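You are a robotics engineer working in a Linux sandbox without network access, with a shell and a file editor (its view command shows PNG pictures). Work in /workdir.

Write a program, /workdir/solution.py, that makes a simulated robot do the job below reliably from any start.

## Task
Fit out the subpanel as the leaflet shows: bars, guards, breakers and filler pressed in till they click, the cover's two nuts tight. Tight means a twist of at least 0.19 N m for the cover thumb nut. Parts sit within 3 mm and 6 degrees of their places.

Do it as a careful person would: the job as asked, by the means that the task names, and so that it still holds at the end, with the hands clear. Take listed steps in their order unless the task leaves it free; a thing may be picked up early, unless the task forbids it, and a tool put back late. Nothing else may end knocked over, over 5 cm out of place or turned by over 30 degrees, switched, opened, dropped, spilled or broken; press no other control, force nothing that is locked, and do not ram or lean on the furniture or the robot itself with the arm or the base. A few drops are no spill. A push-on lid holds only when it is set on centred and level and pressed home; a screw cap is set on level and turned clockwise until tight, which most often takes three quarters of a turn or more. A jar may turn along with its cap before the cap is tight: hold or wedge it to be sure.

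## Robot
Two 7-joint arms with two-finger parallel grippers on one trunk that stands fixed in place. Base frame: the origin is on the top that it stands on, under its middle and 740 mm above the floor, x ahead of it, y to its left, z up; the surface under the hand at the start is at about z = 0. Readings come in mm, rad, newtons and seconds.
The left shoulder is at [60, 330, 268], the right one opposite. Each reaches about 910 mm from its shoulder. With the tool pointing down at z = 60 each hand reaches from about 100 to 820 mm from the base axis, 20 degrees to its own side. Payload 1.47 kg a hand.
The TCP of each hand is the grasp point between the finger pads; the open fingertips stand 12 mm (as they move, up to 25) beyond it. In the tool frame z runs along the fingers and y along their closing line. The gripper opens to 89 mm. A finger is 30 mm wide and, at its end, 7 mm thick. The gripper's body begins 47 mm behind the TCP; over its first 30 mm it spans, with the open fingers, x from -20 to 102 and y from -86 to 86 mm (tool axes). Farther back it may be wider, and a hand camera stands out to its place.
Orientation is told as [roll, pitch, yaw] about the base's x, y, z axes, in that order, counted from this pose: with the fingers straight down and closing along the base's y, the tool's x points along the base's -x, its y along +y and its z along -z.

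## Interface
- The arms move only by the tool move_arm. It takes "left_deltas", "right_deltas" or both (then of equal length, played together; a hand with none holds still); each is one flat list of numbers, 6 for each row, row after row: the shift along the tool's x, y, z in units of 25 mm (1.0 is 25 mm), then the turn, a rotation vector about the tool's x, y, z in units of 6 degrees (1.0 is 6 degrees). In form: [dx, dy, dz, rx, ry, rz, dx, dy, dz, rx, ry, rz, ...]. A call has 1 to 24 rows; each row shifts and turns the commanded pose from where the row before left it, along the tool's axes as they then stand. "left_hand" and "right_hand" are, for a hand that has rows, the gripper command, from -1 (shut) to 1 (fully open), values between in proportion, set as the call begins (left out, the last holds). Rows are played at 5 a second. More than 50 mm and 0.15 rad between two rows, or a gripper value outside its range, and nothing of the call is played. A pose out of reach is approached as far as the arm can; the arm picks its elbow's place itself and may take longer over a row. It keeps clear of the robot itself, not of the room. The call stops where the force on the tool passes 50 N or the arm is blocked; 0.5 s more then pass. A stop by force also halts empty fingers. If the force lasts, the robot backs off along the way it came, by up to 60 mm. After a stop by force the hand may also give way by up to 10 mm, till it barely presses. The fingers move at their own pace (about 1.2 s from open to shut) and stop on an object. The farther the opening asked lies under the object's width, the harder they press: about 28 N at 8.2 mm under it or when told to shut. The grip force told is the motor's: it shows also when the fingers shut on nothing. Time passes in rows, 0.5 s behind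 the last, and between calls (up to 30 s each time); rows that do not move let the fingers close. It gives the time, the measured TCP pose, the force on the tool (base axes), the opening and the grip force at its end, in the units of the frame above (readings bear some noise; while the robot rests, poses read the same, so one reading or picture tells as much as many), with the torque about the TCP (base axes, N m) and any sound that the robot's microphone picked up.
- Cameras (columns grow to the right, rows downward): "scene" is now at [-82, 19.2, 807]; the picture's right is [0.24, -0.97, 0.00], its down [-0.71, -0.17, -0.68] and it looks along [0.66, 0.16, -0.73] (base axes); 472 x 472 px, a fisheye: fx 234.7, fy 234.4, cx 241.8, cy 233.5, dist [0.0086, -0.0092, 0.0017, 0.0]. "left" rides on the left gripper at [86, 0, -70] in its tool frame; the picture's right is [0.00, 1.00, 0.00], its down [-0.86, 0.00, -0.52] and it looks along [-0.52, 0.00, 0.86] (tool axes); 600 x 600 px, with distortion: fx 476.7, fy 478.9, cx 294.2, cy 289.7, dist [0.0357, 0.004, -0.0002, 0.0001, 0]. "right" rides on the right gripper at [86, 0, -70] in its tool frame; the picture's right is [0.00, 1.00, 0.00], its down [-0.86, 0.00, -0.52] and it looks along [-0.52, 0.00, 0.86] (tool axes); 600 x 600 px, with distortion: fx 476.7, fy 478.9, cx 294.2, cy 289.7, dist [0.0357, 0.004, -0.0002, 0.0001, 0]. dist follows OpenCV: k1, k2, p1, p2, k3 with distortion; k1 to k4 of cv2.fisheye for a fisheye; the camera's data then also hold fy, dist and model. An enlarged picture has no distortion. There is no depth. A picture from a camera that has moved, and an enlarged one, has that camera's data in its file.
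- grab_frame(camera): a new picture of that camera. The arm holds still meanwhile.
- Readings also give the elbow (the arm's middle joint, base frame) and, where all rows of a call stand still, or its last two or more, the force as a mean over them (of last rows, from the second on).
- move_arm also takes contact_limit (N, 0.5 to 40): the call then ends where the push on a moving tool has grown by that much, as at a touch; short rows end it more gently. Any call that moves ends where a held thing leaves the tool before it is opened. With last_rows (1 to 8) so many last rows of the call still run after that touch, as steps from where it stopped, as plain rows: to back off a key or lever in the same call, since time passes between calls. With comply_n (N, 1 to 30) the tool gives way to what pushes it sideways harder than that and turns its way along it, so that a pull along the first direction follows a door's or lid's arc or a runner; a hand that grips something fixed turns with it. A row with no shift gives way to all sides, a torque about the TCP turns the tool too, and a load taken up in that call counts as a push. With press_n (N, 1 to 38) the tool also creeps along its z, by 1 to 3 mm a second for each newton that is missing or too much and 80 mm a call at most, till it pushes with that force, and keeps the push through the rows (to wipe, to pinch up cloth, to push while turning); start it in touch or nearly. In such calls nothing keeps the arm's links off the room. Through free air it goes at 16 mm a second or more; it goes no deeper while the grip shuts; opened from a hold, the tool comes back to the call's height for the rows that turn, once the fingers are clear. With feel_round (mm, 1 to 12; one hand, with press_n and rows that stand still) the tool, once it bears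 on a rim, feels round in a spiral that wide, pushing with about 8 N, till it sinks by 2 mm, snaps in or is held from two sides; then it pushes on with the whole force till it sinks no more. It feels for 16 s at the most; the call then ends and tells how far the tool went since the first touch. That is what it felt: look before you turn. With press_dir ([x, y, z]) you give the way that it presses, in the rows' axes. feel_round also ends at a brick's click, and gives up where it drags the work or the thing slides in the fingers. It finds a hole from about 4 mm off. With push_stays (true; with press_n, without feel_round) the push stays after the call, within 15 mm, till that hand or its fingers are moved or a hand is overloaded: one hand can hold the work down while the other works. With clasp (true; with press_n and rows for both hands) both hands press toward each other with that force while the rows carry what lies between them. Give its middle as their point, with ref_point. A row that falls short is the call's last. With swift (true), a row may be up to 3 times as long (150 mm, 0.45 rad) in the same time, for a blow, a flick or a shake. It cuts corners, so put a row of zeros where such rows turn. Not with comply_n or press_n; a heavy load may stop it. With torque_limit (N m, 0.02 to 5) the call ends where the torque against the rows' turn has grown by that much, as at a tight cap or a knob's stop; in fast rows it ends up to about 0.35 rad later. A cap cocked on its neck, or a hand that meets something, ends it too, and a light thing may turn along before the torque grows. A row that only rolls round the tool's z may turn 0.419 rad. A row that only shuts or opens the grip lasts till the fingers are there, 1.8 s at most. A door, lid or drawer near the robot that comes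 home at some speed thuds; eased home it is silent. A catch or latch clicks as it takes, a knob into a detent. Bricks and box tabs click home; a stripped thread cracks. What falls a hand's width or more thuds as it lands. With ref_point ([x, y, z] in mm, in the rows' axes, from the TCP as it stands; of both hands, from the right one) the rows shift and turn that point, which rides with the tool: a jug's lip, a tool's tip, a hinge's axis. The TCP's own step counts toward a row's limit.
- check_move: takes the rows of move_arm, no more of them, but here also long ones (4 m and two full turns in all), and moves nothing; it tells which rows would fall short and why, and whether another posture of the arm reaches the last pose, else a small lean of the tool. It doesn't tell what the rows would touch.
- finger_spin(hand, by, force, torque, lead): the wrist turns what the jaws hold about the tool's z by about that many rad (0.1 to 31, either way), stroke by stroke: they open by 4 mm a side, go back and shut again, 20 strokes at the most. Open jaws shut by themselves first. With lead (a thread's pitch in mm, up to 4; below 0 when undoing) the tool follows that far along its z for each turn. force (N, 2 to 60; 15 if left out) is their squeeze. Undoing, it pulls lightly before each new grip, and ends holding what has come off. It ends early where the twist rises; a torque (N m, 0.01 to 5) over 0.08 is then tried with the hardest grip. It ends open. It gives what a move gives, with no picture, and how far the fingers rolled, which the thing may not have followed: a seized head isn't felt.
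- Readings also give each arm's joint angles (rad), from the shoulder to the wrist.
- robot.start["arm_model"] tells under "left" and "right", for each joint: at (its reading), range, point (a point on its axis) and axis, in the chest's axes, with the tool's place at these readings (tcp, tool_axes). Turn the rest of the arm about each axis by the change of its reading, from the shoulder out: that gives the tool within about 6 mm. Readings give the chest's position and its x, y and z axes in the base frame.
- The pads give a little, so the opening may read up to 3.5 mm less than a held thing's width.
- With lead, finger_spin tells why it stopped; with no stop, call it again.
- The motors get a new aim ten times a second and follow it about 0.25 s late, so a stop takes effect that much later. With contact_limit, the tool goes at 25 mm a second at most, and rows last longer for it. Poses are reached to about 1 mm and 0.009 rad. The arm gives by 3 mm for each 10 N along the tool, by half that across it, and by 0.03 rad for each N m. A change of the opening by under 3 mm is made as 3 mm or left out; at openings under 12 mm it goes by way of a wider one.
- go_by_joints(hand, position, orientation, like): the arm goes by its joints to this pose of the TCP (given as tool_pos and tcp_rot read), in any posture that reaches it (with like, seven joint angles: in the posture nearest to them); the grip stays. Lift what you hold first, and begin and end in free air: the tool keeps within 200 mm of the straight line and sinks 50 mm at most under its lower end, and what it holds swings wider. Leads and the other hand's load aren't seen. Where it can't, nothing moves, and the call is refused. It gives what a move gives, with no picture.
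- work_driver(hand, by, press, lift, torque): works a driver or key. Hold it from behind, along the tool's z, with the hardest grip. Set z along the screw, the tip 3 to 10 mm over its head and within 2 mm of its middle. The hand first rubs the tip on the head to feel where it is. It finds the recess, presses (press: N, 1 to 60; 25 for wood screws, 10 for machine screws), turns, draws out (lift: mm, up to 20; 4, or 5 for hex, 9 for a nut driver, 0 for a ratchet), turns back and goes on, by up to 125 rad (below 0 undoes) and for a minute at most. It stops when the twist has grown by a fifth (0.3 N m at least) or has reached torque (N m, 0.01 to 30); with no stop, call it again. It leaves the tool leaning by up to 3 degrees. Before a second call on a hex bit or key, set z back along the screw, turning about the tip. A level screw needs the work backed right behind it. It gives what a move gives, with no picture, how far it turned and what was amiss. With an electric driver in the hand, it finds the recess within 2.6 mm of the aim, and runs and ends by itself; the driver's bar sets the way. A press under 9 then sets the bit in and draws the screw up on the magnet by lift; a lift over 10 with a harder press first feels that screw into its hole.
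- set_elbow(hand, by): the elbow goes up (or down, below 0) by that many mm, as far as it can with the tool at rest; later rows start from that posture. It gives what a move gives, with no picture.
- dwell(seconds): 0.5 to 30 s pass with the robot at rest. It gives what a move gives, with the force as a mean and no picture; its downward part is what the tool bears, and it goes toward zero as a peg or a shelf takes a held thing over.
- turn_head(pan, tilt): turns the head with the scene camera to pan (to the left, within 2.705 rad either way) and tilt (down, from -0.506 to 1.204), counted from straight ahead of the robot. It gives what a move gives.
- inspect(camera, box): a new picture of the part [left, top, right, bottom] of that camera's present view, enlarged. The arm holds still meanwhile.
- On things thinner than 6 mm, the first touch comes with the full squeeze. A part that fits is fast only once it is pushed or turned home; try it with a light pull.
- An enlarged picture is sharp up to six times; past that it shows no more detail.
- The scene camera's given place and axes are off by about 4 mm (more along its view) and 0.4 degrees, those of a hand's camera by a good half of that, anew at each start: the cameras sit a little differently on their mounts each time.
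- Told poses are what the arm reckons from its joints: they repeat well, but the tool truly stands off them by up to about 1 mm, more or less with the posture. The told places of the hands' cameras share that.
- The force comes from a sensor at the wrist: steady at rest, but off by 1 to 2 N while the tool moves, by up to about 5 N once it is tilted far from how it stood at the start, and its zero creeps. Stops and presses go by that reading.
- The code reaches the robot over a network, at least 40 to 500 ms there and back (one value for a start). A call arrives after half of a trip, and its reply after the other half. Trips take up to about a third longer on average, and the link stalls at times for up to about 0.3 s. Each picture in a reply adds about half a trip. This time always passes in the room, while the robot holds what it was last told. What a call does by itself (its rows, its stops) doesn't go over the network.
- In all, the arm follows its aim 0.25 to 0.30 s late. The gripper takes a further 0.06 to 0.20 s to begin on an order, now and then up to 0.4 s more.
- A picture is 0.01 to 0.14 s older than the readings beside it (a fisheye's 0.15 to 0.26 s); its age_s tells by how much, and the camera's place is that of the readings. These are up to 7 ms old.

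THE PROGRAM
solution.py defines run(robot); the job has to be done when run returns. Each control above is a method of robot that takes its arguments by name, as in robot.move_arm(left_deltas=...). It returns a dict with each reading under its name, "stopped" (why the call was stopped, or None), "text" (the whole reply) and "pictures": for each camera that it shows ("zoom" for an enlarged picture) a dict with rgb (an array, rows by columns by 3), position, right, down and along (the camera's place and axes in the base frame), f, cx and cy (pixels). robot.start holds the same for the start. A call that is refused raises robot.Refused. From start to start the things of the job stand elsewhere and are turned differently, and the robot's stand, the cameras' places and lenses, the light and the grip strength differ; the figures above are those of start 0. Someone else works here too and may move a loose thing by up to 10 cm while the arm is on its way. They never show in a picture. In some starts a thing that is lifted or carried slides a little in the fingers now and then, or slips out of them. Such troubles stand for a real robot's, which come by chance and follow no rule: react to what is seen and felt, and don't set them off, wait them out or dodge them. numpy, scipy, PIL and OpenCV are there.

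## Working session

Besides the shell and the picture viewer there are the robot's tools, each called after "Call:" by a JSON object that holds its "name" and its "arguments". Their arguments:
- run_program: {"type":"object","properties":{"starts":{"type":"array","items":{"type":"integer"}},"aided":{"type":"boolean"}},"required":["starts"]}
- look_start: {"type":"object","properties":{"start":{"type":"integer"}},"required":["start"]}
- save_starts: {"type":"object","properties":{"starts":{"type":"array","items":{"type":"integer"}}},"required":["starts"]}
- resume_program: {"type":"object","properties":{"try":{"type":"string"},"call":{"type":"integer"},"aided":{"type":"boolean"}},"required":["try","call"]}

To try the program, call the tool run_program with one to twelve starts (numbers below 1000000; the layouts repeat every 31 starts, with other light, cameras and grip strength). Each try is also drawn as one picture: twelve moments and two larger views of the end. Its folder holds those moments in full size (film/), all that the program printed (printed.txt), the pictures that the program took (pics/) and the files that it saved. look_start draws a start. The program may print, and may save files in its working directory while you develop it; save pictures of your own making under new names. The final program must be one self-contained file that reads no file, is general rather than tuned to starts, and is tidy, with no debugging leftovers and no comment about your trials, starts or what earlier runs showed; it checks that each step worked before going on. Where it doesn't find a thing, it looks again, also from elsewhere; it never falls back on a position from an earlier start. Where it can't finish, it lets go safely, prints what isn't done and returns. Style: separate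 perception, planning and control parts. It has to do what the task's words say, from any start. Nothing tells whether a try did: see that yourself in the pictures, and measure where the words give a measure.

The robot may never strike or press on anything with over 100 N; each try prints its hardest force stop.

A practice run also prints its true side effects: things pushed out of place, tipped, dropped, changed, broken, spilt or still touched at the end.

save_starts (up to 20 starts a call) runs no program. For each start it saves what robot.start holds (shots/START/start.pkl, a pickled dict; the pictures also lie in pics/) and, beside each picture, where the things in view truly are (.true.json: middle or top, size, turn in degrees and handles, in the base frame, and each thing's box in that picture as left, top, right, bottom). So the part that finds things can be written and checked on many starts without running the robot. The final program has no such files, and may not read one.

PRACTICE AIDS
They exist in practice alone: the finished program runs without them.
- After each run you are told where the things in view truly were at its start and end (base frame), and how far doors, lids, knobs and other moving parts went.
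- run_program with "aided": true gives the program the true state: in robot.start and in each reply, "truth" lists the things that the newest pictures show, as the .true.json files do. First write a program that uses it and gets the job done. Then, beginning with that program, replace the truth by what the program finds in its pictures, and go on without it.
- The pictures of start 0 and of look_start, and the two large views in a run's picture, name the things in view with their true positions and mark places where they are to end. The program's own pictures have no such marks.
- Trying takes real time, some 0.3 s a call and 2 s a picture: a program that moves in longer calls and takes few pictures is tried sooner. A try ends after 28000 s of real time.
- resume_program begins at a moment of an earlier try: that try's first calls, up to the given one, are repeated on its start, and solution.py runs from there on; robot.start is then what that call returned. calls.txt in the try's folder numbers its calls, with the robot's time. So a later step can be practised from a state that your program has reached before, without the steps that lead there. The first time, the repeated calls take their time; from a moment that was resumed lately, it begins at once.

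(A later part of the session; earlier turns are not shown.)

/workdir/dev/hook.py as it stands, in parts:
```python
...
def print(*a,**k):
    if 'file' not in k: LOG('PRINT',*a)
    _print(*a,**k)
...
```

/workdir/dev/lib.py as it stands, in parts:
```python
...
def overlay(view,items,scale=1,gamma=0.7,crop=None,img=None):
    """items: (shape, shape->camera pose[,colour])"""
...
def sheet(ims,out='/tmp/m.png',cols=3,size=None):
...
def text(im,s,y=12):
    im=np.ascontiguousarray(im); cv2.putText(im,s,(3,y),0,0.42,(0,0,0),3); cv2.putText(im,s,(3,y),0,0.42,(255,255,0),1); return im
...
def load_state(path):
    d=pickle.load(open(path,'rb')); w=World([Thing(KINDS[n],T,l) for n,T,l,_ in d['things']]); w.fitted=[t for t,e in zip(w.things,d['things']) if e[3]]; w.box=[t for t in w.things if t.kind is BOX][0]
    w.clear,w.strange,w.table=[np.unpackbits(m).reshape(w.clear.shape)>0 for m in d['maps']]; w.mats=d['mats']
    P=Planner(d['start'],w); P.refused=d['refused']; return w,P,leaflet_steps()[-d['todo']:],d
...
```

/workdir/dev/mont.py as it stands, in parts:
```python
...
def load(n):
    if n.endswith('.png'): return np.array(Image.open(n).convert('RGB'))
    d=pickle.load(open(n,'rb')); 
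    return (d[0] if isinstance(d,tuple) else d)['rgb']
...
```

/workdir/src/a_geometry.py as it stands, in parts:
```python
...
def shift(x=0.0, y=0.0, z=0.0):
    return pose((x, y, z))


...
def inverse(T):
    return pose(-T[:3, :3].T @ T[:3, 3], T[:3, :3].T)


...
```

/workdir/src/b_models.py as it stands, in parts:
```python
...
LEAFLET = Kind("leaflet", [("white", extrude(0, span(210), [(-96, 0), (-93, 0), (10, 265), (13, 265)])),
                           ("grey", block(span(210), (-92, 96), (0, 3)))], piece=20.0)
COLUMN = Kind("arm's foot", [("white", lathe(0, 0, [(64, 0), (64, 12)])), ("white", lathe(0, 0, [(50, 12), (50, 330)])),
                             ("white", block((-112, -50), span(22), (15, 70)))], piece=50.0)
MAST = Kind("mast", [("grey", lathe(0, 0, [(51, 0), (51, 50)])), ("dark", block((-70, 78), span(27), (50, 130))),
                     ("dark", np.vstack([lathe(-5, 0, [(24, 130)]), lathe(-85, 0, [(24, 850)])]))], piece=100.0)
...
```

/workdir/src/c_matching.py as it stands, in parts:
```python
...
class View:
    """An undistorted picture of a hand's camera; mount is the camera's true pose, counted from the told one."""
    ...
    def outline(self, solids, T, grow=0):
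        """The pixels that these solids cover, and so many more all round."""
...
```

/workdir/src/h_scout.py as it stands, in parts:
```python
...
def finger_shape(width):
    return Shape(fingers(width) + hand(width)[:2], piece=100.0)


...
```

View /tmp/m.png

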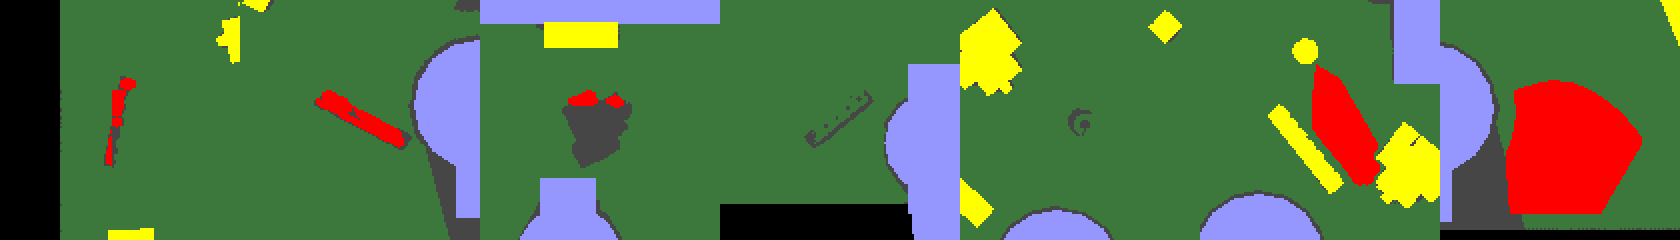

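```bash
cd /workdir; export OMP_NUM_THREADS=1; cat runs/025_start14/pics/006_zoom.json | head -c 600; echo; cat >> dev/lib.py <<'E'
import json
def run_of(i): return sorted(glob.glob(f'/workdir/runs/02[356]_start{i}'))[-1]
def pic_views(run,n=None):
    out=[]
    for f in sorted(glob.glob(run+'/pics/*_zoom.json'))[:n]:
        j=json.load(open(f)); j['rgb']=cv2.imread(f[:-5]+'.png')[...,::-1].copy(); v=View(j); v.blockers=[(finger_shape(89),v.tool),(COLUMN.shape,shift(60,330)),(COLUMN.shape,shift(60,-330)),(MAST.shape,shift())]; out.append(v)
    return out
def truth_of(i):
    out={}
    for f in glob.glob(f'/workdir/shots/{i}/pics/*.true.json'):
        t=json.load(open(f))
        for o in (t['things'] if isinstance(t,dict) else t): out[o['name'],tuple(o['centre'])]=o
    return list(out.values())
E
cat > /tmp/a.py <<'E'
import sys; sys.path.insert(0,'/workdir/dev')
from lib import *
ims=[]
for i in (4,19,22,30):
    w,P,steps,_=load_state(f'states/L{i}.pkl'); lf=[t for t in w.things if t.kind is LEAFLET][0]
    vs=pic_views(run_of(i),7); vs.sort(key=lambda v:-v.outline(LEAFLET.shape.solids,lf.pose).sum())
    for v in vs[:2]: ims.append(text(overlay(v,[(LEAFLET.shape,inverse(v.pose)@lf.pose)]),str(i)))
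    print(i,[o for o in truth_of(i) if 'leaflet' in o['name']][:1])
sheet(ims,cols=4,size=420)
E
python3 /tmp/a.py
```

```text
{"position": [387.3, -101.4, 540.7], "right": [0.5741, -0.8187, -0.0002], "down": [-0.8187, -0.5741, -0.0009], "along": [0.0006, 0.0007, -1.0], "f": 491.5, "cx": 294.2, "cy": 289.7, "age_s": 0.05}
4 []
19 [{'name': 'subpanel leaflet', 'centre': [618.0, -96.0, 133.0], 'size': [420.0, 193.0, 265.0], 'yaw': -89.0, 'tilt': 0, 'foot_top_z': [0.0, 265.0], 'box': [-22, 275, 275, 607]}]
22 [{'name': 'subpanel leaflet', 'centre': [620.0, -157.0, 133.0], 'size': [420.0, 193.0, 265.0], 'yaw': -89.0, 'tilt': 0, 'foot_top_z': [0.0, 265.0], 'box': [-22, 250, 168, 607]}]
30 [{'name': 'subpanel leaflet', 'centre': [634.0, 30.0, 133.0], 'size': [420.0, 193.0, 265.0], 'yaw': -90.0, 'tilt': 0, 'foot_top_z': [0.0, 265.0], 'box': [-22, 277, 302, 607]}]
```

View /tmp/m.png

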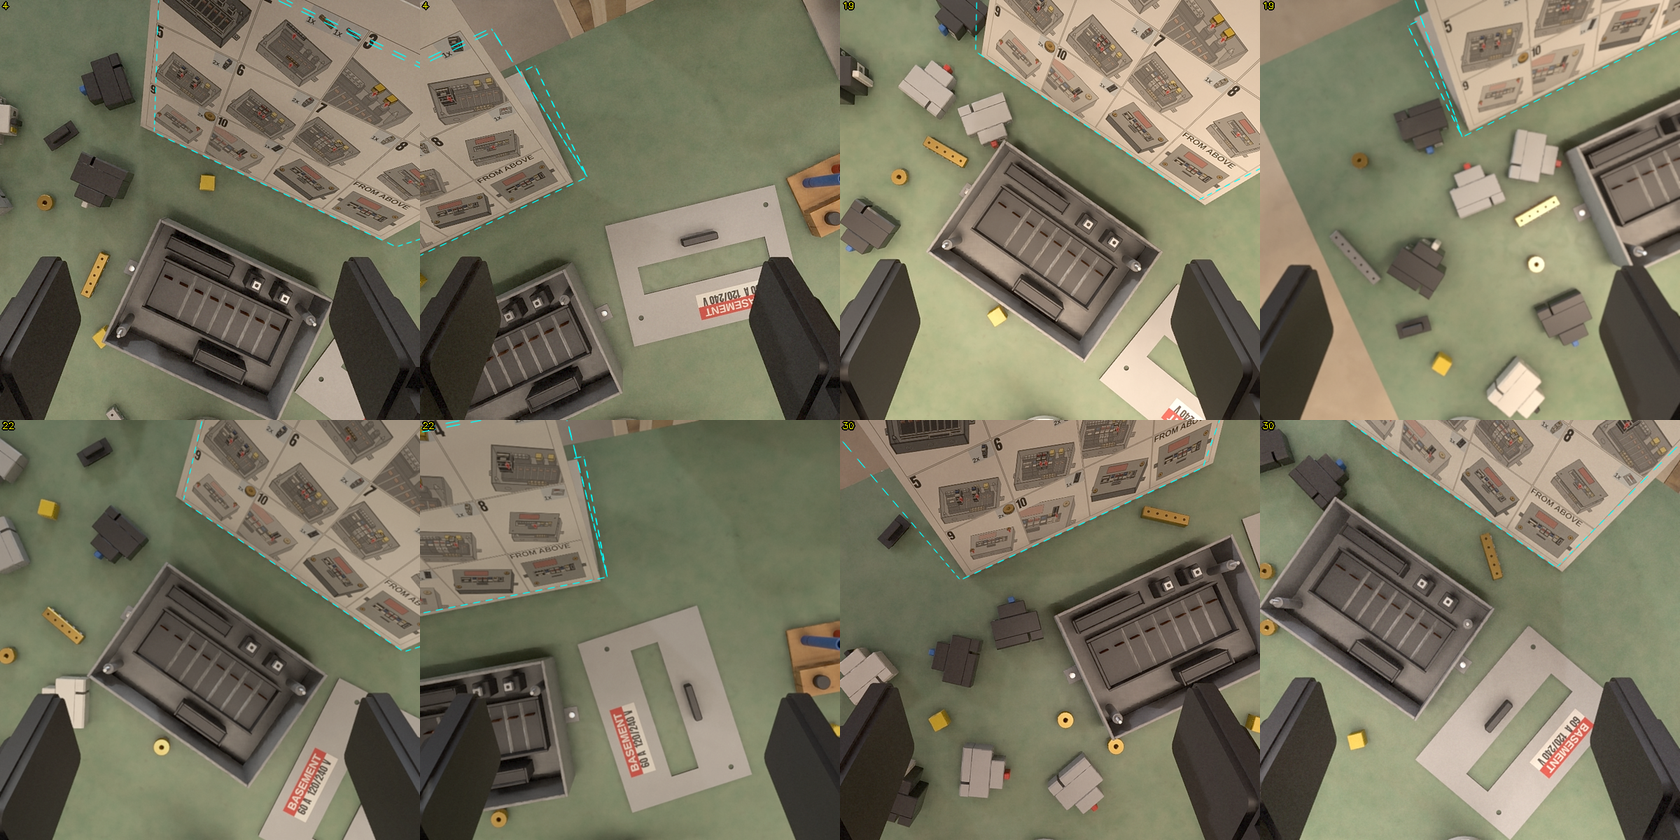

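```bash
cd /workdir && wc -l src/* && cat src/a_geometry.py src/b_models.py
```

```text
   176 src/a_geometry.py
   211 src/b_models.py
   184 src/c_matching.py
   396 src/d_scene.py
    76 src/e_kinematics.py
   382 src/f_planner.py
   191 src/g_control.py
   172 src/h_scout.py
   162 src/i_handling.py
    91 src/j_job.py
  2041 total
import functools
import itertools
import math
from collections import Counter, namedtuple

import cv2
import numpy as np
from scipy.spatial import ConvexHull
from scipy.spatial.transform import Rotation

# =============================================================================
# Geometry: millimetres and radians; a pose is a 4 x 4 matrix
# =============================================================================

X, Y, Z = np.eye(3)
DEG = math.pi / 180


def pose(position=(0, 0, 0), rotation=np.eye(3)):
    T = np.eye(4)
    T[:3, :3], T[:3, 3] = rotation, position
    return T


def shift(x=0.0, y=0.0, z=0.0):
    return pose((x, y, z))


def turn(axis, angle):
    return pose(rotation=Rotation.from_rotvec(np.multiply(axis, angle)).as_matrix())


def flat(x, y, yaw):
    c, s = math.cos(yaw), math.sin(yaw)
    return np.array([[c, -s, 0, x], [s, c, 0, y], [0, 0, 1, 0], [0, 0, 0, 1]])


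def nudge(v):
    """The pose of a shift and a rotation vector, six numbers."""
    return pose(v[:3], Rotation.from_rotvec(v[3:6]).as_matrix())


def inverse(T):
    return pose(-T[:3, :3].T @ T[:3, 3], T[:3, :3].T)


def apply(T, points):
    return np.asarray(points, float) @ T[:3, :3].T + T[:3, 3]


def apply_each(poses, points):
    """The points under each of several poses."""
    return points @ poses[:, :3, :3].transpose(0, 2, 1) + poses[:, None, :3, 3]


def raised(T, by):
    return shift(z=by) @ T


def rotvec(T):
    return Rotation.from_matrix(T[:3, :3]).as_rotvec()


def norm(v):
    return np.linalg.norm(v, axis=-1)


def unit(v):
    return v / np.maximum(norm(v), 1e-9)[..., None]


def wrap(angle):
    return (angle + math.pi) % (2 * math.pi) - math.pi


def heading(v):
    return math.atan2(v[1], v[0])


def block(x, y, z, bevel=0.0):
    """Corners of a block given by three ranges, with all its edges bevelled."""
    spans = np.sort(np.array([x, y, z], float), axis=1)
    middle, half = spans.mean(1), np.diff(spans)[:, 0] / 2
    signs = np.array(list(itertools.product((-1, 1), repeat=3)))
    if not bevel:
        return middle + signs * half
    return np.vstack([middle + signs * (half - bevel * (1 - axis)) for axis in np.eye(3)])


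def extrude(axis, span, outline):
    """Corners of a prism along x (0) or y (1); the outline is in the other of them and z."""
    return np.array([(a, b, z) if axis == 0 else (b, a, z) for a in span for b, z in outline], float)


def lathe(x, y, outline, sides=16):
    """Corners of an upright round body; the outline is in radius and height."""
    angles = np.arange(sides) * 2 * math.pi / sides
    return np.array([(x + r * math.cos(a), y + r * math.sin(a), z) for r, z in outline for a in angles])


def surface(solids, spacing):
    """Points spread over these solids' faces, their corners among them."""
    points = list(solids)
    for a, b, c in np.vstack([solid[ConvexHull(solid).simplices] for solid in solids]):
        count = math.ceil(1.5 * max(norm(b - a), norm(c - a), norm(c - b)) / spacing)
        weights = np.mgrid[:count + 1, :count + 1].reshape(2, -1).T / count
        points.append(a + weights[weights.sum(1) <= 1] @ [b - a, c - a])
    points = np.vstack(points)
    return points[np.unique(np.floor(points / spacing), axis=0, return_index=True)[1]]


class Shape:
    """A union of convex solids, with its edges cut into short pieces for matching."""

    def __init__(self, solids, piece=8.0, marks=()):
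        self.solids = [np.asarray(s, float) for s in solids]
        faces = [self._faces(s) for s in self.solids]
        most = max(map(len, faces))
        self.faces = np.array([np.vstack([f, np.repeat(f[:1], most - len(f), 0)]) for f in faces])
        self.corners = np.vstack(self.solids)
        self.low, self.high = self.corners.min(0), self.corners.max(0)
        edges = [e for s, f in zip(self.solids, faces) for e in self._edges(s, f)]
        edges += [(np.array(a, float), np.array(b, float), n, n) for a, b, n in marks]
        pieces = []
        for number, (a, b, n1, n2) in enumerate(edges):
            count = math.ceil(norm(b - a) / piece)
            for k in range(count):
                pieces.append((a + (b - a) * (k + 0.5) / count, (b - a) / (2 * count), n1, n2, [number] * 3))
        pieces = np.array(pieces)
        middle, _, n1, n2, _ = pieces.transpose(1, 0, 2)
        seam = (self.holds(middle + 0.2 * (n1 - n2)) | self.holds(middle + 0.2 * (n2 - n1))) & ~self.holds(middle + 0.2 * (n1 + n2))
        self.middle, self.half, self.normal1, self.normal2, self.edge = pieces[~seam | (norm(n1 - n2) < 1e-6)].transpose(1, 0, 2)
        bend = (self.normal1 * self.normal2).sum(1)
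        self.smooth = (bend > math.cos(25 * DEG)) & (bend < 0.9999)

    @staticmethod
    def _faces(corners):
        equations = ConvexHull(corners).equations
        return equations[np.unique(equations.round(4), axis=0, return_index=True)[1]]

    @staticmethod
    def _edges(corners, faces):
        on = np.abs(corners @ faces[:, :3].T + faces[:, 3]) < 1e-3
        for i, j in zip(*np.nonzero(np.triu(on.T.astype(int) @ on, 1) >= 2)):
            ends = corners[on[:, i] & on[:, j]]
            along = ends @ np.cross(faces[i, :3], faces[j, :3])
            a, b = ends[along.argmin()], ends[along.argmax()]
            if norm(b - a) > 1.7:
                yield a, b, faces[i, :3], faces[j, :3]

    def holds(self, points, grow=0.0):
        """Which points lie in the shape."""
        inside = np.zeros(points.shape[:-1], bool)
        for faces in self.faces:
            inside |= (points @ faces[:, :3].T + faces[:, 3] < grow).all(-1)
        return inside

    def hides(self, eye, points, grow=-0.15):
        """Which points lie in or behind the shape, seen from the eye (both in its frame)."""
        hidden = np.zeros(len(points), bool)
        for faces in self.faces:
            depth = faces[:, :3] @ eye + faces[:, 3] - grow
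            slope = (points - eye) @ faces[:, :3].T
            cross = -depth / np.where(np.abs(slope) < 1e-9, 1e-9, slope)
            enter = np.where(slope <= -1e-9, cross, 0).max(1)
            leave = np.where(slope > -1e-9, cross, 1).min(1)
            hidden |= np.maximum(enter, 0) < np.minimum(leave, 1)
        return hidden

    def visible(self, eye):
        """Indices of the edge pieces that are seen from the eye."""
        sight = unit(eye - self.middle)
        front1, front2 = (sight * self.normal1).sum(1) > 0, (sight * self.normal2).sum(1) > 0
        index = np.nonzero(np.where(self.smooth, front1 ^ front2, front1 | front2))[0]
        return index[~self.hides(eye, self.middle[index])]



# =============================================================================
# Models: the subpanel, its parts, the leaflet's steps and the gripper.
# The box's x runs to the robot's right and its y away from the robot.
# =============================================================================

SIDES = (-1, 1)


def span(half, middle=0.0):
    return middle - half, middle + half


def ring(middle, radius, normal, sides=10):
    """The rim of a hole, as lines drawn on a face."""
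    spoke = radius * np.roll(normal, 1)
    points = [middle + apply(turn(normal, 2 * math.pi * k / sides), spoke) for k in range(sides)]
    return [(points[k - 1], points[k], normal) for k in range(sides)]


class Kind:
    """A sort of thing: how it looks, how it can lie, and between which faces it can be pinched.

    painted: (paint, solid) pairs.
    ups: those of its axes that can point up when it lies still; so many of the first are the usual ones.
    repeat: how often it looks the same in a full turn about its z.
    pinches: (axis, block): the block's two faces across that axis take the fingers.
    flips: axes about which half a turn leaves its outline nearly the same.
    """

    def __init__(self, name, painted, ups=(Z,), usual=1, repeat=1, pinches=(), flips=(), marks=(), piece=6.0):
        self.name, self.usual, self.repeat, self.pinches = name, usual, repeat, pinches
        self.paints = [paint for paint, _ in painted]
        self.shape = Shape([solid for _, solid in painted], piece, marks)
        self.middle = (self.shape.low + self.shape.high) / 2
        self.radius = norm(self.shape.corners - self.middle).max()
        self.twins = [turn(Z, 2 * math.pi * k / repeat) for k in range(repeat)]
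        self.flips = [pose(self.middle) @ turn(axis, math.pi) @ pose(-self.middle) for axis in flips]
        self.rests = [self._rest(up) for up in ups]

    def _rest(self, up):
        T = turn(X, math.pi) if up[2] < 0 else turn(np.cross(up, Z), math.pi / 2)
        middle = apply(T, self.middle)
        return shift(-middle[0], -middle[1], -apply(T, self.shape.corners)[:, 2].min()) @ T

    def rest_of(self, T):
        """The number of the rest that a thing in this pose is nearest to."""
        return int(np.argmax([max((T @ twin)[2, :3] @ rest[2, :3] for twin in self.twins) for rest in self.rests]))


def breaker(name, half, body, handle, button=False):
    foot = [(-half, 14), (half, 14)] + [(s * (half - inset), z) for s in SIDES for inset, z in ((0, 2.5), (2.3, 0))]
    casing, nose = block(span(half), span(36), (14, 44), 1.2), block(span(half), span(21), (44, 64), 1.2)
    lever = block(span(half - 3), (-2, 7), (64, 73), 1.2)
    painted = [(body, extrude(1, (-36, 13.8), foot)), (body, extrude(1, (18.2, 36), foot)),
               (body, casing), (body, nose), (handle, lever)]
    if button:
        painted.append(("button", block(span(5), (9.5, 17.5), (64, 67), 0.6)))
    whole = block(span(half), span(36), (0, 44))
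    pinches = [(1, whole), (1, nose), (0, whole), (0, block(span(half), span(21), (0, 64))),
               (2, block(span(half - 2), (-21, -2), (0, 64)))]
    return Kind(name, painted, (Z, X, -X, Y, -Y), 3, 1, pinches, [Z])


def bar(name, screws, paint):
    body, places = block(span(7 * screws + 1), span(6.5), (0, 16), 1.2), 14 * np.arange(screws) - 7 * (screws - 1)
    heads = [lathe(x, 0, [(3.9, 16), (3.9, 16.9)], 10) for x in places]
    holes = [line for x in places for s in SIDES for line in ring((x, s * 6.5, 8), 2.1, s * Y, 8)]
    return Kind(name, [(paint, solid) for solid in [body] + heads], (Z, Y, X, -Z), 2, 2, [(axis, body) for axis in range(3)], [X], holes)


def tray(x, y, inner, floor, top, wall, lead, deep):
    """A holder on its pedestal: four walls, each with a sloping lead-in."""
    def section(middle, half, s):
        return [(middle + s * (half + out), z) for out, z in ((0, floor), (wall, floor), (wall, top), (lead, top), (0, top - deep))]
    solids = [block(span(inner[0] + wall, x), span(inner[1] + wall, y), (4, floor), 1)]
    for s in SIDES:
        solids += [extrude(0, span(inner[0], x), section(y, inner[1], s)),
                   extrude(1, span(inner[1] + wall, y), section(x, inner[0], s))]
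    return solids


def bay(number):
    return (number - 4.5) * 25.4


RIM, PLATE = 66.0, 4.0  # the height of the box, and the thickness of its cover
HOLDERS, LUGS, STUDS = [(35, -66), (-60, 66)], [(30, 66), (75, 66)], [(116, 56), (-116, -70)]


def box():
    solids = [block(span(131), span(91), (0, 4))]
    for s in SIDES:
        solids += [block(span(135), (s * 91, s * 95), (0, RIM + 0.3)), block((s * 131, s * 135), span(91), (0, RIM + 0.3)),
                   block((s * 135, s * 157), span(11), (0, 3))]
    solids += tray(0, 0, (101.9, 36.6), 19, 30, 5, 2, 3)
    solids += [extrude(1, span(36.6), [(bay(k + 0.5) + dx, z) for dx, z in ((-2.45, 19), (2.45, 19), (0, 21.6))]) for k in range(2, 8)]
    solids += [extrude(0, span(7, bay(k)), [(14.75, 19), (17.25, 19), (17.25, 28), (16, 31), (14.75, 28)]) for k in range(1, 9)]
    for (x, y), half in zip(HOLDERS, (36.5, 50.5)):
        solids += tray(x, y, (half, 7), 37, 41, 3.5, 1.8, 2)
    for x, y in LUGS:
        solids += [block(span(12, x), span(12, y), (4, 39), 1),
                   np.vstack([block(span(a, x), span(b, y), (39, top)) for a, b, top in ((7, 5, 51), (5, 7, 51), (5, 5, 53))])]
    for x, y in STUDS:
        solids += [lathe(x, y, [(7, 4), (7, RIM)]), lathe(x, y, [(3, RIM), (3, 82), (2, 83)])]
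    return Kind("box", [("steel", solid) for solid in solids], piece=7.93)


def cover():
    plate = [block(span(137), (s * 22.2, s * 97), (0, PLATE)) for s in SIDES]
    plate += [block((s * 103, s * 137), span(22.2), (0, PLATE)) for s in SIDES]
    handle = block(span(28), (-50, -38), (PLATE - 2, 22), 2)
    marks = [line for x, y in STUDS for line in ring((x, y, PLATE), 4, Z, 12)]
    return Kind("cover", [("grey", solid) for solid in plate] + [("dark", handle)], pinches=[(1, handle)], marks=marks, piece=9.0)


def guard():
    walls = [block(span(11), (s * 7.4, s * 11), (0, 15)) for s in SIDES] + [block((s * 7.4, s * 11), span(7.4), (0, 15)) for s in SIDES]
    painted = [("yellow", solid) for solid in walls + [block(span(11), span(11), (15, 19), 0.9)]]
    return Kind("guard", painted, (Z, X, -Z), 1, 4, [(axis, block(span(11), span(11), (0, 19))) for axis in (0, 1)], piece=5.0)


def nut():
    painted = [("brass", lathe(0, 0, [(12, 4.5), (12, 14)], 24)), ("brass", lathe(0, 0, [(7.7, 0), (7.7, 4.5)], 20))]
    pinches = [(1, block(span(4), span(12), (4.5, 14))), (2, block(span(6), span(6), (0, 14)))]
    return Kind("nut", painted, (Z, X, -Z), 1, 24, pinches, marks=ring((0, 0, 0), 4, -Z) + ring((0, 0, 14), 4, Z))


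def filler():
    plug, handle = block(span(10.5), span(21.6), (0, 6)), block(span(6), span(16), (8, 18), 1.2)
    painted = [("dark", plug), ("dark", block(span(12), span(26), (6, 8))), ("dark", handle)]
    return Kind("filler", painted, (Z, X, -Z), 1, 2, [(0, handle), (1, handle), (1, block(span(12), span(26), (3, 11)))], piece=5.0)


BOX, COVER, GUARD, NUT, FILLER = box(), cover(), guard(), nut(), filler()
GROUND_BAR, NEUTRAL_BAR = BARS = bar("ground bar", 5, "brass"), bar("neutral bar", 7, "silver")
MAIN = breaker("main breaker", 25, "dark", "white")
BLUE = breaker("blue breaker", 12, "dark", "blue")
RED = breaker("red breaker", 12, "grey", "red")
FAULT = breaker("ground fault breaker", 12, "white", "dark", button=True)
SLIM_BREAKERS = [BLUE, RED, FAULT]  # these differ in little but their colours
LEAFLET = Kind("leaflet", [("white", extrude(0, span(210), [(-96, 0), (-93, 0), (10, 265), (13, 265)])),
                           ("grey", block(span(210), (-92, 96), (0, 3)))], piece=20.0)
COLUMN = Kind("arm's foot", [("white", lathe(0, 0, [(64, 0), (64, 12)])), ("white", lathe(0, 0, [(50, 12), (50, 330)])),
                             ("white", block((-112, -50), span(22), (15, 70)))], piece=50.0)
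MAST = Kind("mast", [("grey", lathe(0, 0, [(51, 0), (51, 50)])), ("dark", block((-70, 78), span(27), (50, 130))),
                     ("dark", np.vstack([lathe(-5, 0, [(24, 130)]), lathe(-85, 0, [(24, 850)])]))], piece=100.0)
PARTS = [GROUND_BAR, NEUTRAL_BAR, GUARD, MAIN, BLUE, RED, FAULT, NUT, FILLER]

WIDEST = 89.0
CAMERA = pose((86, 0, -70), turn(Y, -0.5434)[:3, :3] @ turn(Z, math.pi / 2)[:3, :3])  # in the tool's frame
PAD = 15.5  # half the width of a finger


def fingertip(width):
    """How far the fingertips stand beyond the TCP at this opening."""
    return math.sqrt(55 ** 2 - (width / 2 - 8.9) ** 2) - 29.5


def fingers(width):
    tip, inner = fingertip(width), width / 2
    solids = []
    for s in SIDES:
        solids += [block(span(PAD), (s * inner, s * (inner + 7)), (tip - 42, tip)),
                   block(span(8.5), (s * (inner + 7), s * (inner + 13)), (tip - 46, tip - 10))]
    return solids


def hand(width):
    """The gripper behind its fingers, with its camera."""
    tip, inner = fingertip(width), width / 2
    link = [(inner + 5, tip - 42), (inner + 16, tip - 42), (inner + 38, tip - 65), (inner + 48, tip - 76), (inner + 36, tip - 86), (inner, tip - 70)]
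    camera = block((73, 117), span(14), (-100, -62))
    return [extrude(0, span(12), [(s * y, z) for y, z in link]) for s in SIDES] + [
        np.vstack([block(span(22), span(50), (-60, -47)), block(span(38), span(45), (-150, -130))]),
        block((-58, -32), span(16), (-120, -82)), camera, np.vstack([block((80, 95), span(8), (-100, -85)), block((30, 40), span(8), (-135, -120))])]


def about_pads(T):
    """A motion about the middle of the pads, in the tool's frame."""
    return shift(z=15) @ T @ shift(z=-15)


def hanging(position, yaw, lean=0.0):
    """A tool pose with the camera toward yaw; lean tips the fingers toward the camera's side."""
    return pose(position) @ turn(Z, yaw) @ turn(X, math.pi) @ turn(Y, lean)


Grip = namedtuple("Grip", "tool width")  # the tool's pose in the thing's frame, and the thing's width there
Step = namedtuple("Step", "name kind seat grips")


def from_above(width, tip, places, yaws=(0, math.pi)):
    """Grips with the fingertips at this height of a part, which leave them room at its seat."""
    return [Grip(hanging((x, y, tip + fingertip(width)), yaw), width) for x, y in places for yaw in yaws]


def leaflet_steps():
    along_bar = from_above(13, 6, [(x, 0) for x in (0, -10, 10, -20, 20)])
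    by_handle = from_above(9, 65, [(0, 2.5)])
    steps = [Step(kind.name, kind, shift(*at, 37), along_bar) for kind, at in zip(BARS, HOLDERS)]
    steps += [Step(f"{which} guard", GUARD, shift(*at, 39), from_above(22, 5, [(0, 0)], (math.pi / 2, -math.pi / 2)))
              for which, at in zip(("left", "right"), LUGS)]
    steps += [Step(MAIN.name, MAIN, shift(bay(1.5), 0, 19), by_handle)]
    steps += [Step(f"{kind.name} in bay {n}", kind, shift(bay(n), 0, 19), by_handle) for kind, n in ((BLUE, 3), (BLUE, 6), (RED, 4), (RED, 5))]
    steps += [Step(FAULT.name, FAULT, shift(bay(7), 0, 19), from_above(42, 46, [(5, 0)]))]
    steps += [Step(COVER.name, COVER, shift(z=RIM), from_above(12, 6.5, [(0, -44)]))]
    steps += [Step(f"{which} nut", NUT, shift(*at, RIM + PLATE), from_above(24, 3.5, [(0, 0)], np.arange(4) * math.pi / 2))
              for which, at in zip(("far", "near"), STUDS)]
    return steps + [Step(FILLER.name, FILLER, shift(bay(8), 0, RIM), from_above(32, 9.5, [(4.5, 0)]))]
```

```bash
cd /workdir && cat src/c_matching.py
```

```text
# =============================================================================
# Perception, part 1: pictures, and matching shapes to their edges
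# =============================================================================


def fill(image, points, value=1):
    """Paints the convex hull of these points."""
    cv2.fillConvexPoly(image, cv2.convexHull(np.rint(np.clip(points, -3e4, 3e4) * 8).astype(np.int32)), value, shift=3)


def widen(image, by):
    """Spreads the highest values of an image by so many pixels; below 0, the lowest."""
    size = 2 * round(abs(by)) + 1
    disc = cv2.getStructuringElement(cv2.MORPH_ELLIPSE, (size, size))
    return (cv2.dilate if by > 0 else cv2.erode)(image.astype(np.uint8) if image.dtype == bool else image, disc)


class View:
    """An undistorted picture of a hand's camera; mount is the camera's true pose, counted from the told one."""

    def __init__(self, picture, camera="", mount=np.eye(4), blockers=()):
        self.camera, self.rgb, self.f = camera, np.asarray(picture["rgb"]), picture["f"]
        self.centre = np.array([picture["cx"], picture["cy"]])
        self.size = len(self.rgb[0]), len(self.rgb)
        axes = np.array([picture["right"], picture["down"], picture["along"]]).T
        self.told = pose(picture["position"], Rotation.from_matrix(axes).as_matrix())
        self.pose, self.tool = self.told @ mount, self.told @ inverse(CAMERA)
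        self.blockers = list(blockers)  # (shape, pose) of known things that may hide others
        self.tone = cv2.GaussianBlur(np.sqrt(self.rgb.astype(np.float32) / 255), (0, 0), 0.7)

    def pixels(self, points):
        """Pixels of points in the camera's frame."""
        return points[..., :2] / np.maximum(points[..., 2:], 1.0) * self.f + self.centre

    def project(self, points):
        return self.pixels(apply(inverse(self.pose), points))

    def ground(self, pixels, height=0.0):
        """Where the rays of these pixels meet a level plane."""
        rays = (np.asarray(pixels, float) - self.centre) / self.f
        rays = np.concatenate([rays, np.ones_like(rays[..., :1])], -1) @ self.pose[:3, :3].T
        return self.pose[:3, 3] + rays * (height - self.pose[2, 3]) / np.minimum(rays[..., 2:], -0.02)

    def inside(self, pixels, margin=2):
        return ((pixels > margin) & (pixels < np.subtract(self.size, 1 + margin))).all(-1)

    def blocked(self, points, own=None):
        """Which points lie behind the known things; own: the (shape, pose) that they belong to."""
        hidden = np.zeros(len(points), bool)
        for shape, T in self.blockers:
            if not (own and shape is own[0] and norm(T[:3, 3] - own[1][:3, 3]) < (15 if shape.high[0] < 100 else 100)):
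                back = inverse(T)
                hidden |= shape.hides(apply(back, self.pose[:3, 3]), apply(back, points), 0.3)
        return hidden

    def outline(self, solids, T, grow=0):
        """The pixels that these solids cover, and so many more all round."""
        mask = np.zeros(self.size[::-1], np.uint8)
        for solid in solids:
            corners = apply(inverse(self.pose) @ T, solid)
            ahead, behind = corners[corners[:, 2] >= 20], corners[corners[:, 2] < 20]
            cuts = behind + (ahead[:, None] - behind) * (20 - behind[:, 2:]) / (ahead[:, None, 2:] - behind[:, 2:])
            if len(ahead):
                fill(mask, self.pixels(np.vstack([ahead, cuts.reshape(-1, 3)])))
        return widen(mask, grow) > 0

    def sample(self, pixels, image=None):
        image = self.tone if image is None else image
        rows = pixels.reshape(len(pixels), -1, 2).astype(np.float32)
        values = cv2.remap(image, rows, None, cv2.INTER_LINEAR, borderMode=cv2.BORDER_REPLICATE)
        return values.reshape(pixels.shape[:-1] + image.shape[2:])


class Edges:
    """The picture's edges that run beside the visible edge pieces of a shape."""

    def __init__(self, view, shape, T, reach):
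        """T is the shape's pose in the camera's frame; reach is how far to look, in mm."""
        index = shape.visible(inverse(T)[:3, 3])
        middle, half = apply(T, shape.middle[index]), shape.half[index] @ T[:3, :3].T
        at = view.pixels(middle)
        run = view.pixels(middle + 0.8 * half) - at
        keep = view.inside(at, 4) & (middle[:, 2] > 30) & (norm(run) > 1.0)
        keep[keep] = ~view.blocked(apply(view.pose, middle[keep]), (shape, view.pose @ T))
        self.view, self.index, self.points = view, index[keep], shape.middle[index[keep]]
        self.at, self.across = at[keep], unit(run[keep])[:, ::-1] * (1, -1)
        self.pixel = middle[keep, 2] / view.f  # mm for each pixel
        self.weight = np.minimum(1, norm(run[keep]) * self.pixel / 2.5)
        self.offset, self.strength = np.zeros((2, len(self.at), 1))
        if len(self.at):
            self._find_peaks(run[keep], reach)

    def _find_peaks(self, run, reach):
        count = int(np.clip(2 * reach / np.median(self.pixel), 8, 160))
        steps = np.arange(-count - 2, count + 3) / 2
        along = np.linspace(-1, 1, 7)[:, None] * run[:, None, None]
        profile = self.view.sample(self.at[:, None, None] + steps[:, None, None] * self.across[:, None, None] + along)
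        profile = profile.mean(2)
        slope = norm(profile[:, 2:] - profile[:, :-2])
        before, here, after = slope[:, :-2], slope[:, 1:-1], slope[:, 2:]
        peak = (here > before) & (here >= after)
        offset = steps[2:-2] + 0.25 * (after - before) / np.maximum(2 * here - before - after, 1e-6)
        strength = np.where(peak, here ** 2 / (here ** 2 + 0.015 ** 2), 0) * (0.75 + 0.25 * here / (here + 0.05))
        best = np.argsort(-strength, axis=1)[:, :4 + count // 8]
        self.offset = np.take_along_axis(np.where(peak, offset, 0), best, 1) * self.pixel[:, None]
        self.strength = np.take_along_axis(strength, best, 1)

    def moved(self, T):
        """How far each piece moves across itself, in mm, if the shape has this pose instead."""
        return ((self.view.pixels(apply(T, self.points)) - self.at) * self.across).sum(1) * self.pixel

    def likeness(self, moved, blur):
        """For pieces moved by so much: how well they lie on each of the edges found."""
        width = np.hypot(blur, 0.55 * self.pixel).reshape((-1,) + (1,) * moved.ndim)
        spread = (len(self.at),) + (1,) * (moved.ndim - 1) + (self.offset.shape[1],)
        gap = (moved[..., None] - self.offset.reshape(spread)) / width
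        return self.strength.reshape(spread) * np.exp(-0.5 * gap ** 2)


class Match:
    """Finds the numbers x for which shapes lie best on the edges of pictures.

    Each term is (view, shape, place); place(x) is the shape's pose in that view's camera.
    """

    def __init__(self, terms, spread, start=None):
        self.terms, self.spread = terms, np.asarray(spread, float)
        self.x = np.zeros(len(spread)) if start is None else np.array(start, float)
        self.support = self.seen = 0.0
        self.doubt = self.spread.copy()

    def _measure(self, reach):
        self.edges = [Edges(view, shape, place(self.x), reach) for view, shape, place in self.terms]
        steps = np.diag(self.spread * 1e-3)
        self.slopes = [np.stack([e.moved(place(self.x + step)) * 1e3 for step in steps], 1)
                       for e, (_, _, place) in zip(self.edges, self.terms)]
        return sum(len(e.at) for e in self.edges) >= 4

    def search(self, reach, tries=1500):
        """Look for the best fit among all that move the edges by up to about reach mm."""
        if not self._measure(reach):
            return self
        rng = np.random.default_rng(0)
        slopes = np.vstack(self.slopes)
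        values, axes = np.linalg.eigh(slopes.T @ slopes / len(slopes))
        scale = np.sqrt(np.maximum(values, 1e-9))
        grid = np.linspace(-reach, reach, 161)
        rows = np.arange(len(slopes))[:, None]
        best, width = np.zeros((1, len(self.x))), reach / 2.5
        while width > 0.15:
            table = np.vstack([e.weight[:, None] * e.likeness(np.tile(grid, (len(e.at), 1)), 0.15 + width / 4).max(2)
                               for e in self.edges])
            table[:, (0, -1)] = 0
            jitter = rng.standard_normal((tries, len(self.x))) * np.minimum(1, width / scale)
            trials = np.vstack([best, best[np.arange(tries) % len(best)] + jitter @ axes.T])
            cells = np.clip(np.rint((slopes @ trials.T / reach + 1) * 80), 0, 160).astype(int)
            score = table[rows, cells].mean(0) - 0.002 * ((trials + self.x / self.spread) ** 2).sum(1)
            best, width = trials[np.argsort(-score)[:40]], width * 0.6
        self.x = self.x + best[0] * self.spread
        return self

    def refine(self, blurs=(0.5, 0.3, 0.15)):
        """Settle on the nearest edges; support then tells what share of the pieces lie on one."""
        for blur in blurs:
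            if not self._measure(4 * blur + 1):
                self.support = self.seen = 0.0
                return self
            step = np.zeros(len(self.x))
            for _ in range(6):
                normal, pull = np.eye(len(step)), -self.x / self.spread
                for e, slopes in zip(self.edges, self.slopes):
                    like = e.likeness(slopes @ step, blur)
                    like *= (e.weight / (like.sum(1) + 0.1) / (0.3 ** 2 + e.pixel ** 2))[:, None]
                    normal += slopes.T @ (slopes * like.sum(1)[:, None])
                    pull = pull + slopes.T @ (like * e.offset).sum(1)
                step = np.linalg.solve(normal, pull)
            self.x = self.x + step * self.spread
        self.doubt = np.sqrt(np.diag(np.linalg.inv(normal))) * self.spread
        self.fits = [e.likeness(slopes @ step, 0.3).max(1, initial=0) for e, slopes in zip(self.edges, self.slopes)]
        self.seen = sum(e.weight.sum() for e in self.edges)
        self.support = sum(e.weight @ fit for e, fit in zip(self.edges, self.fits)) / self.seen
        return self
```

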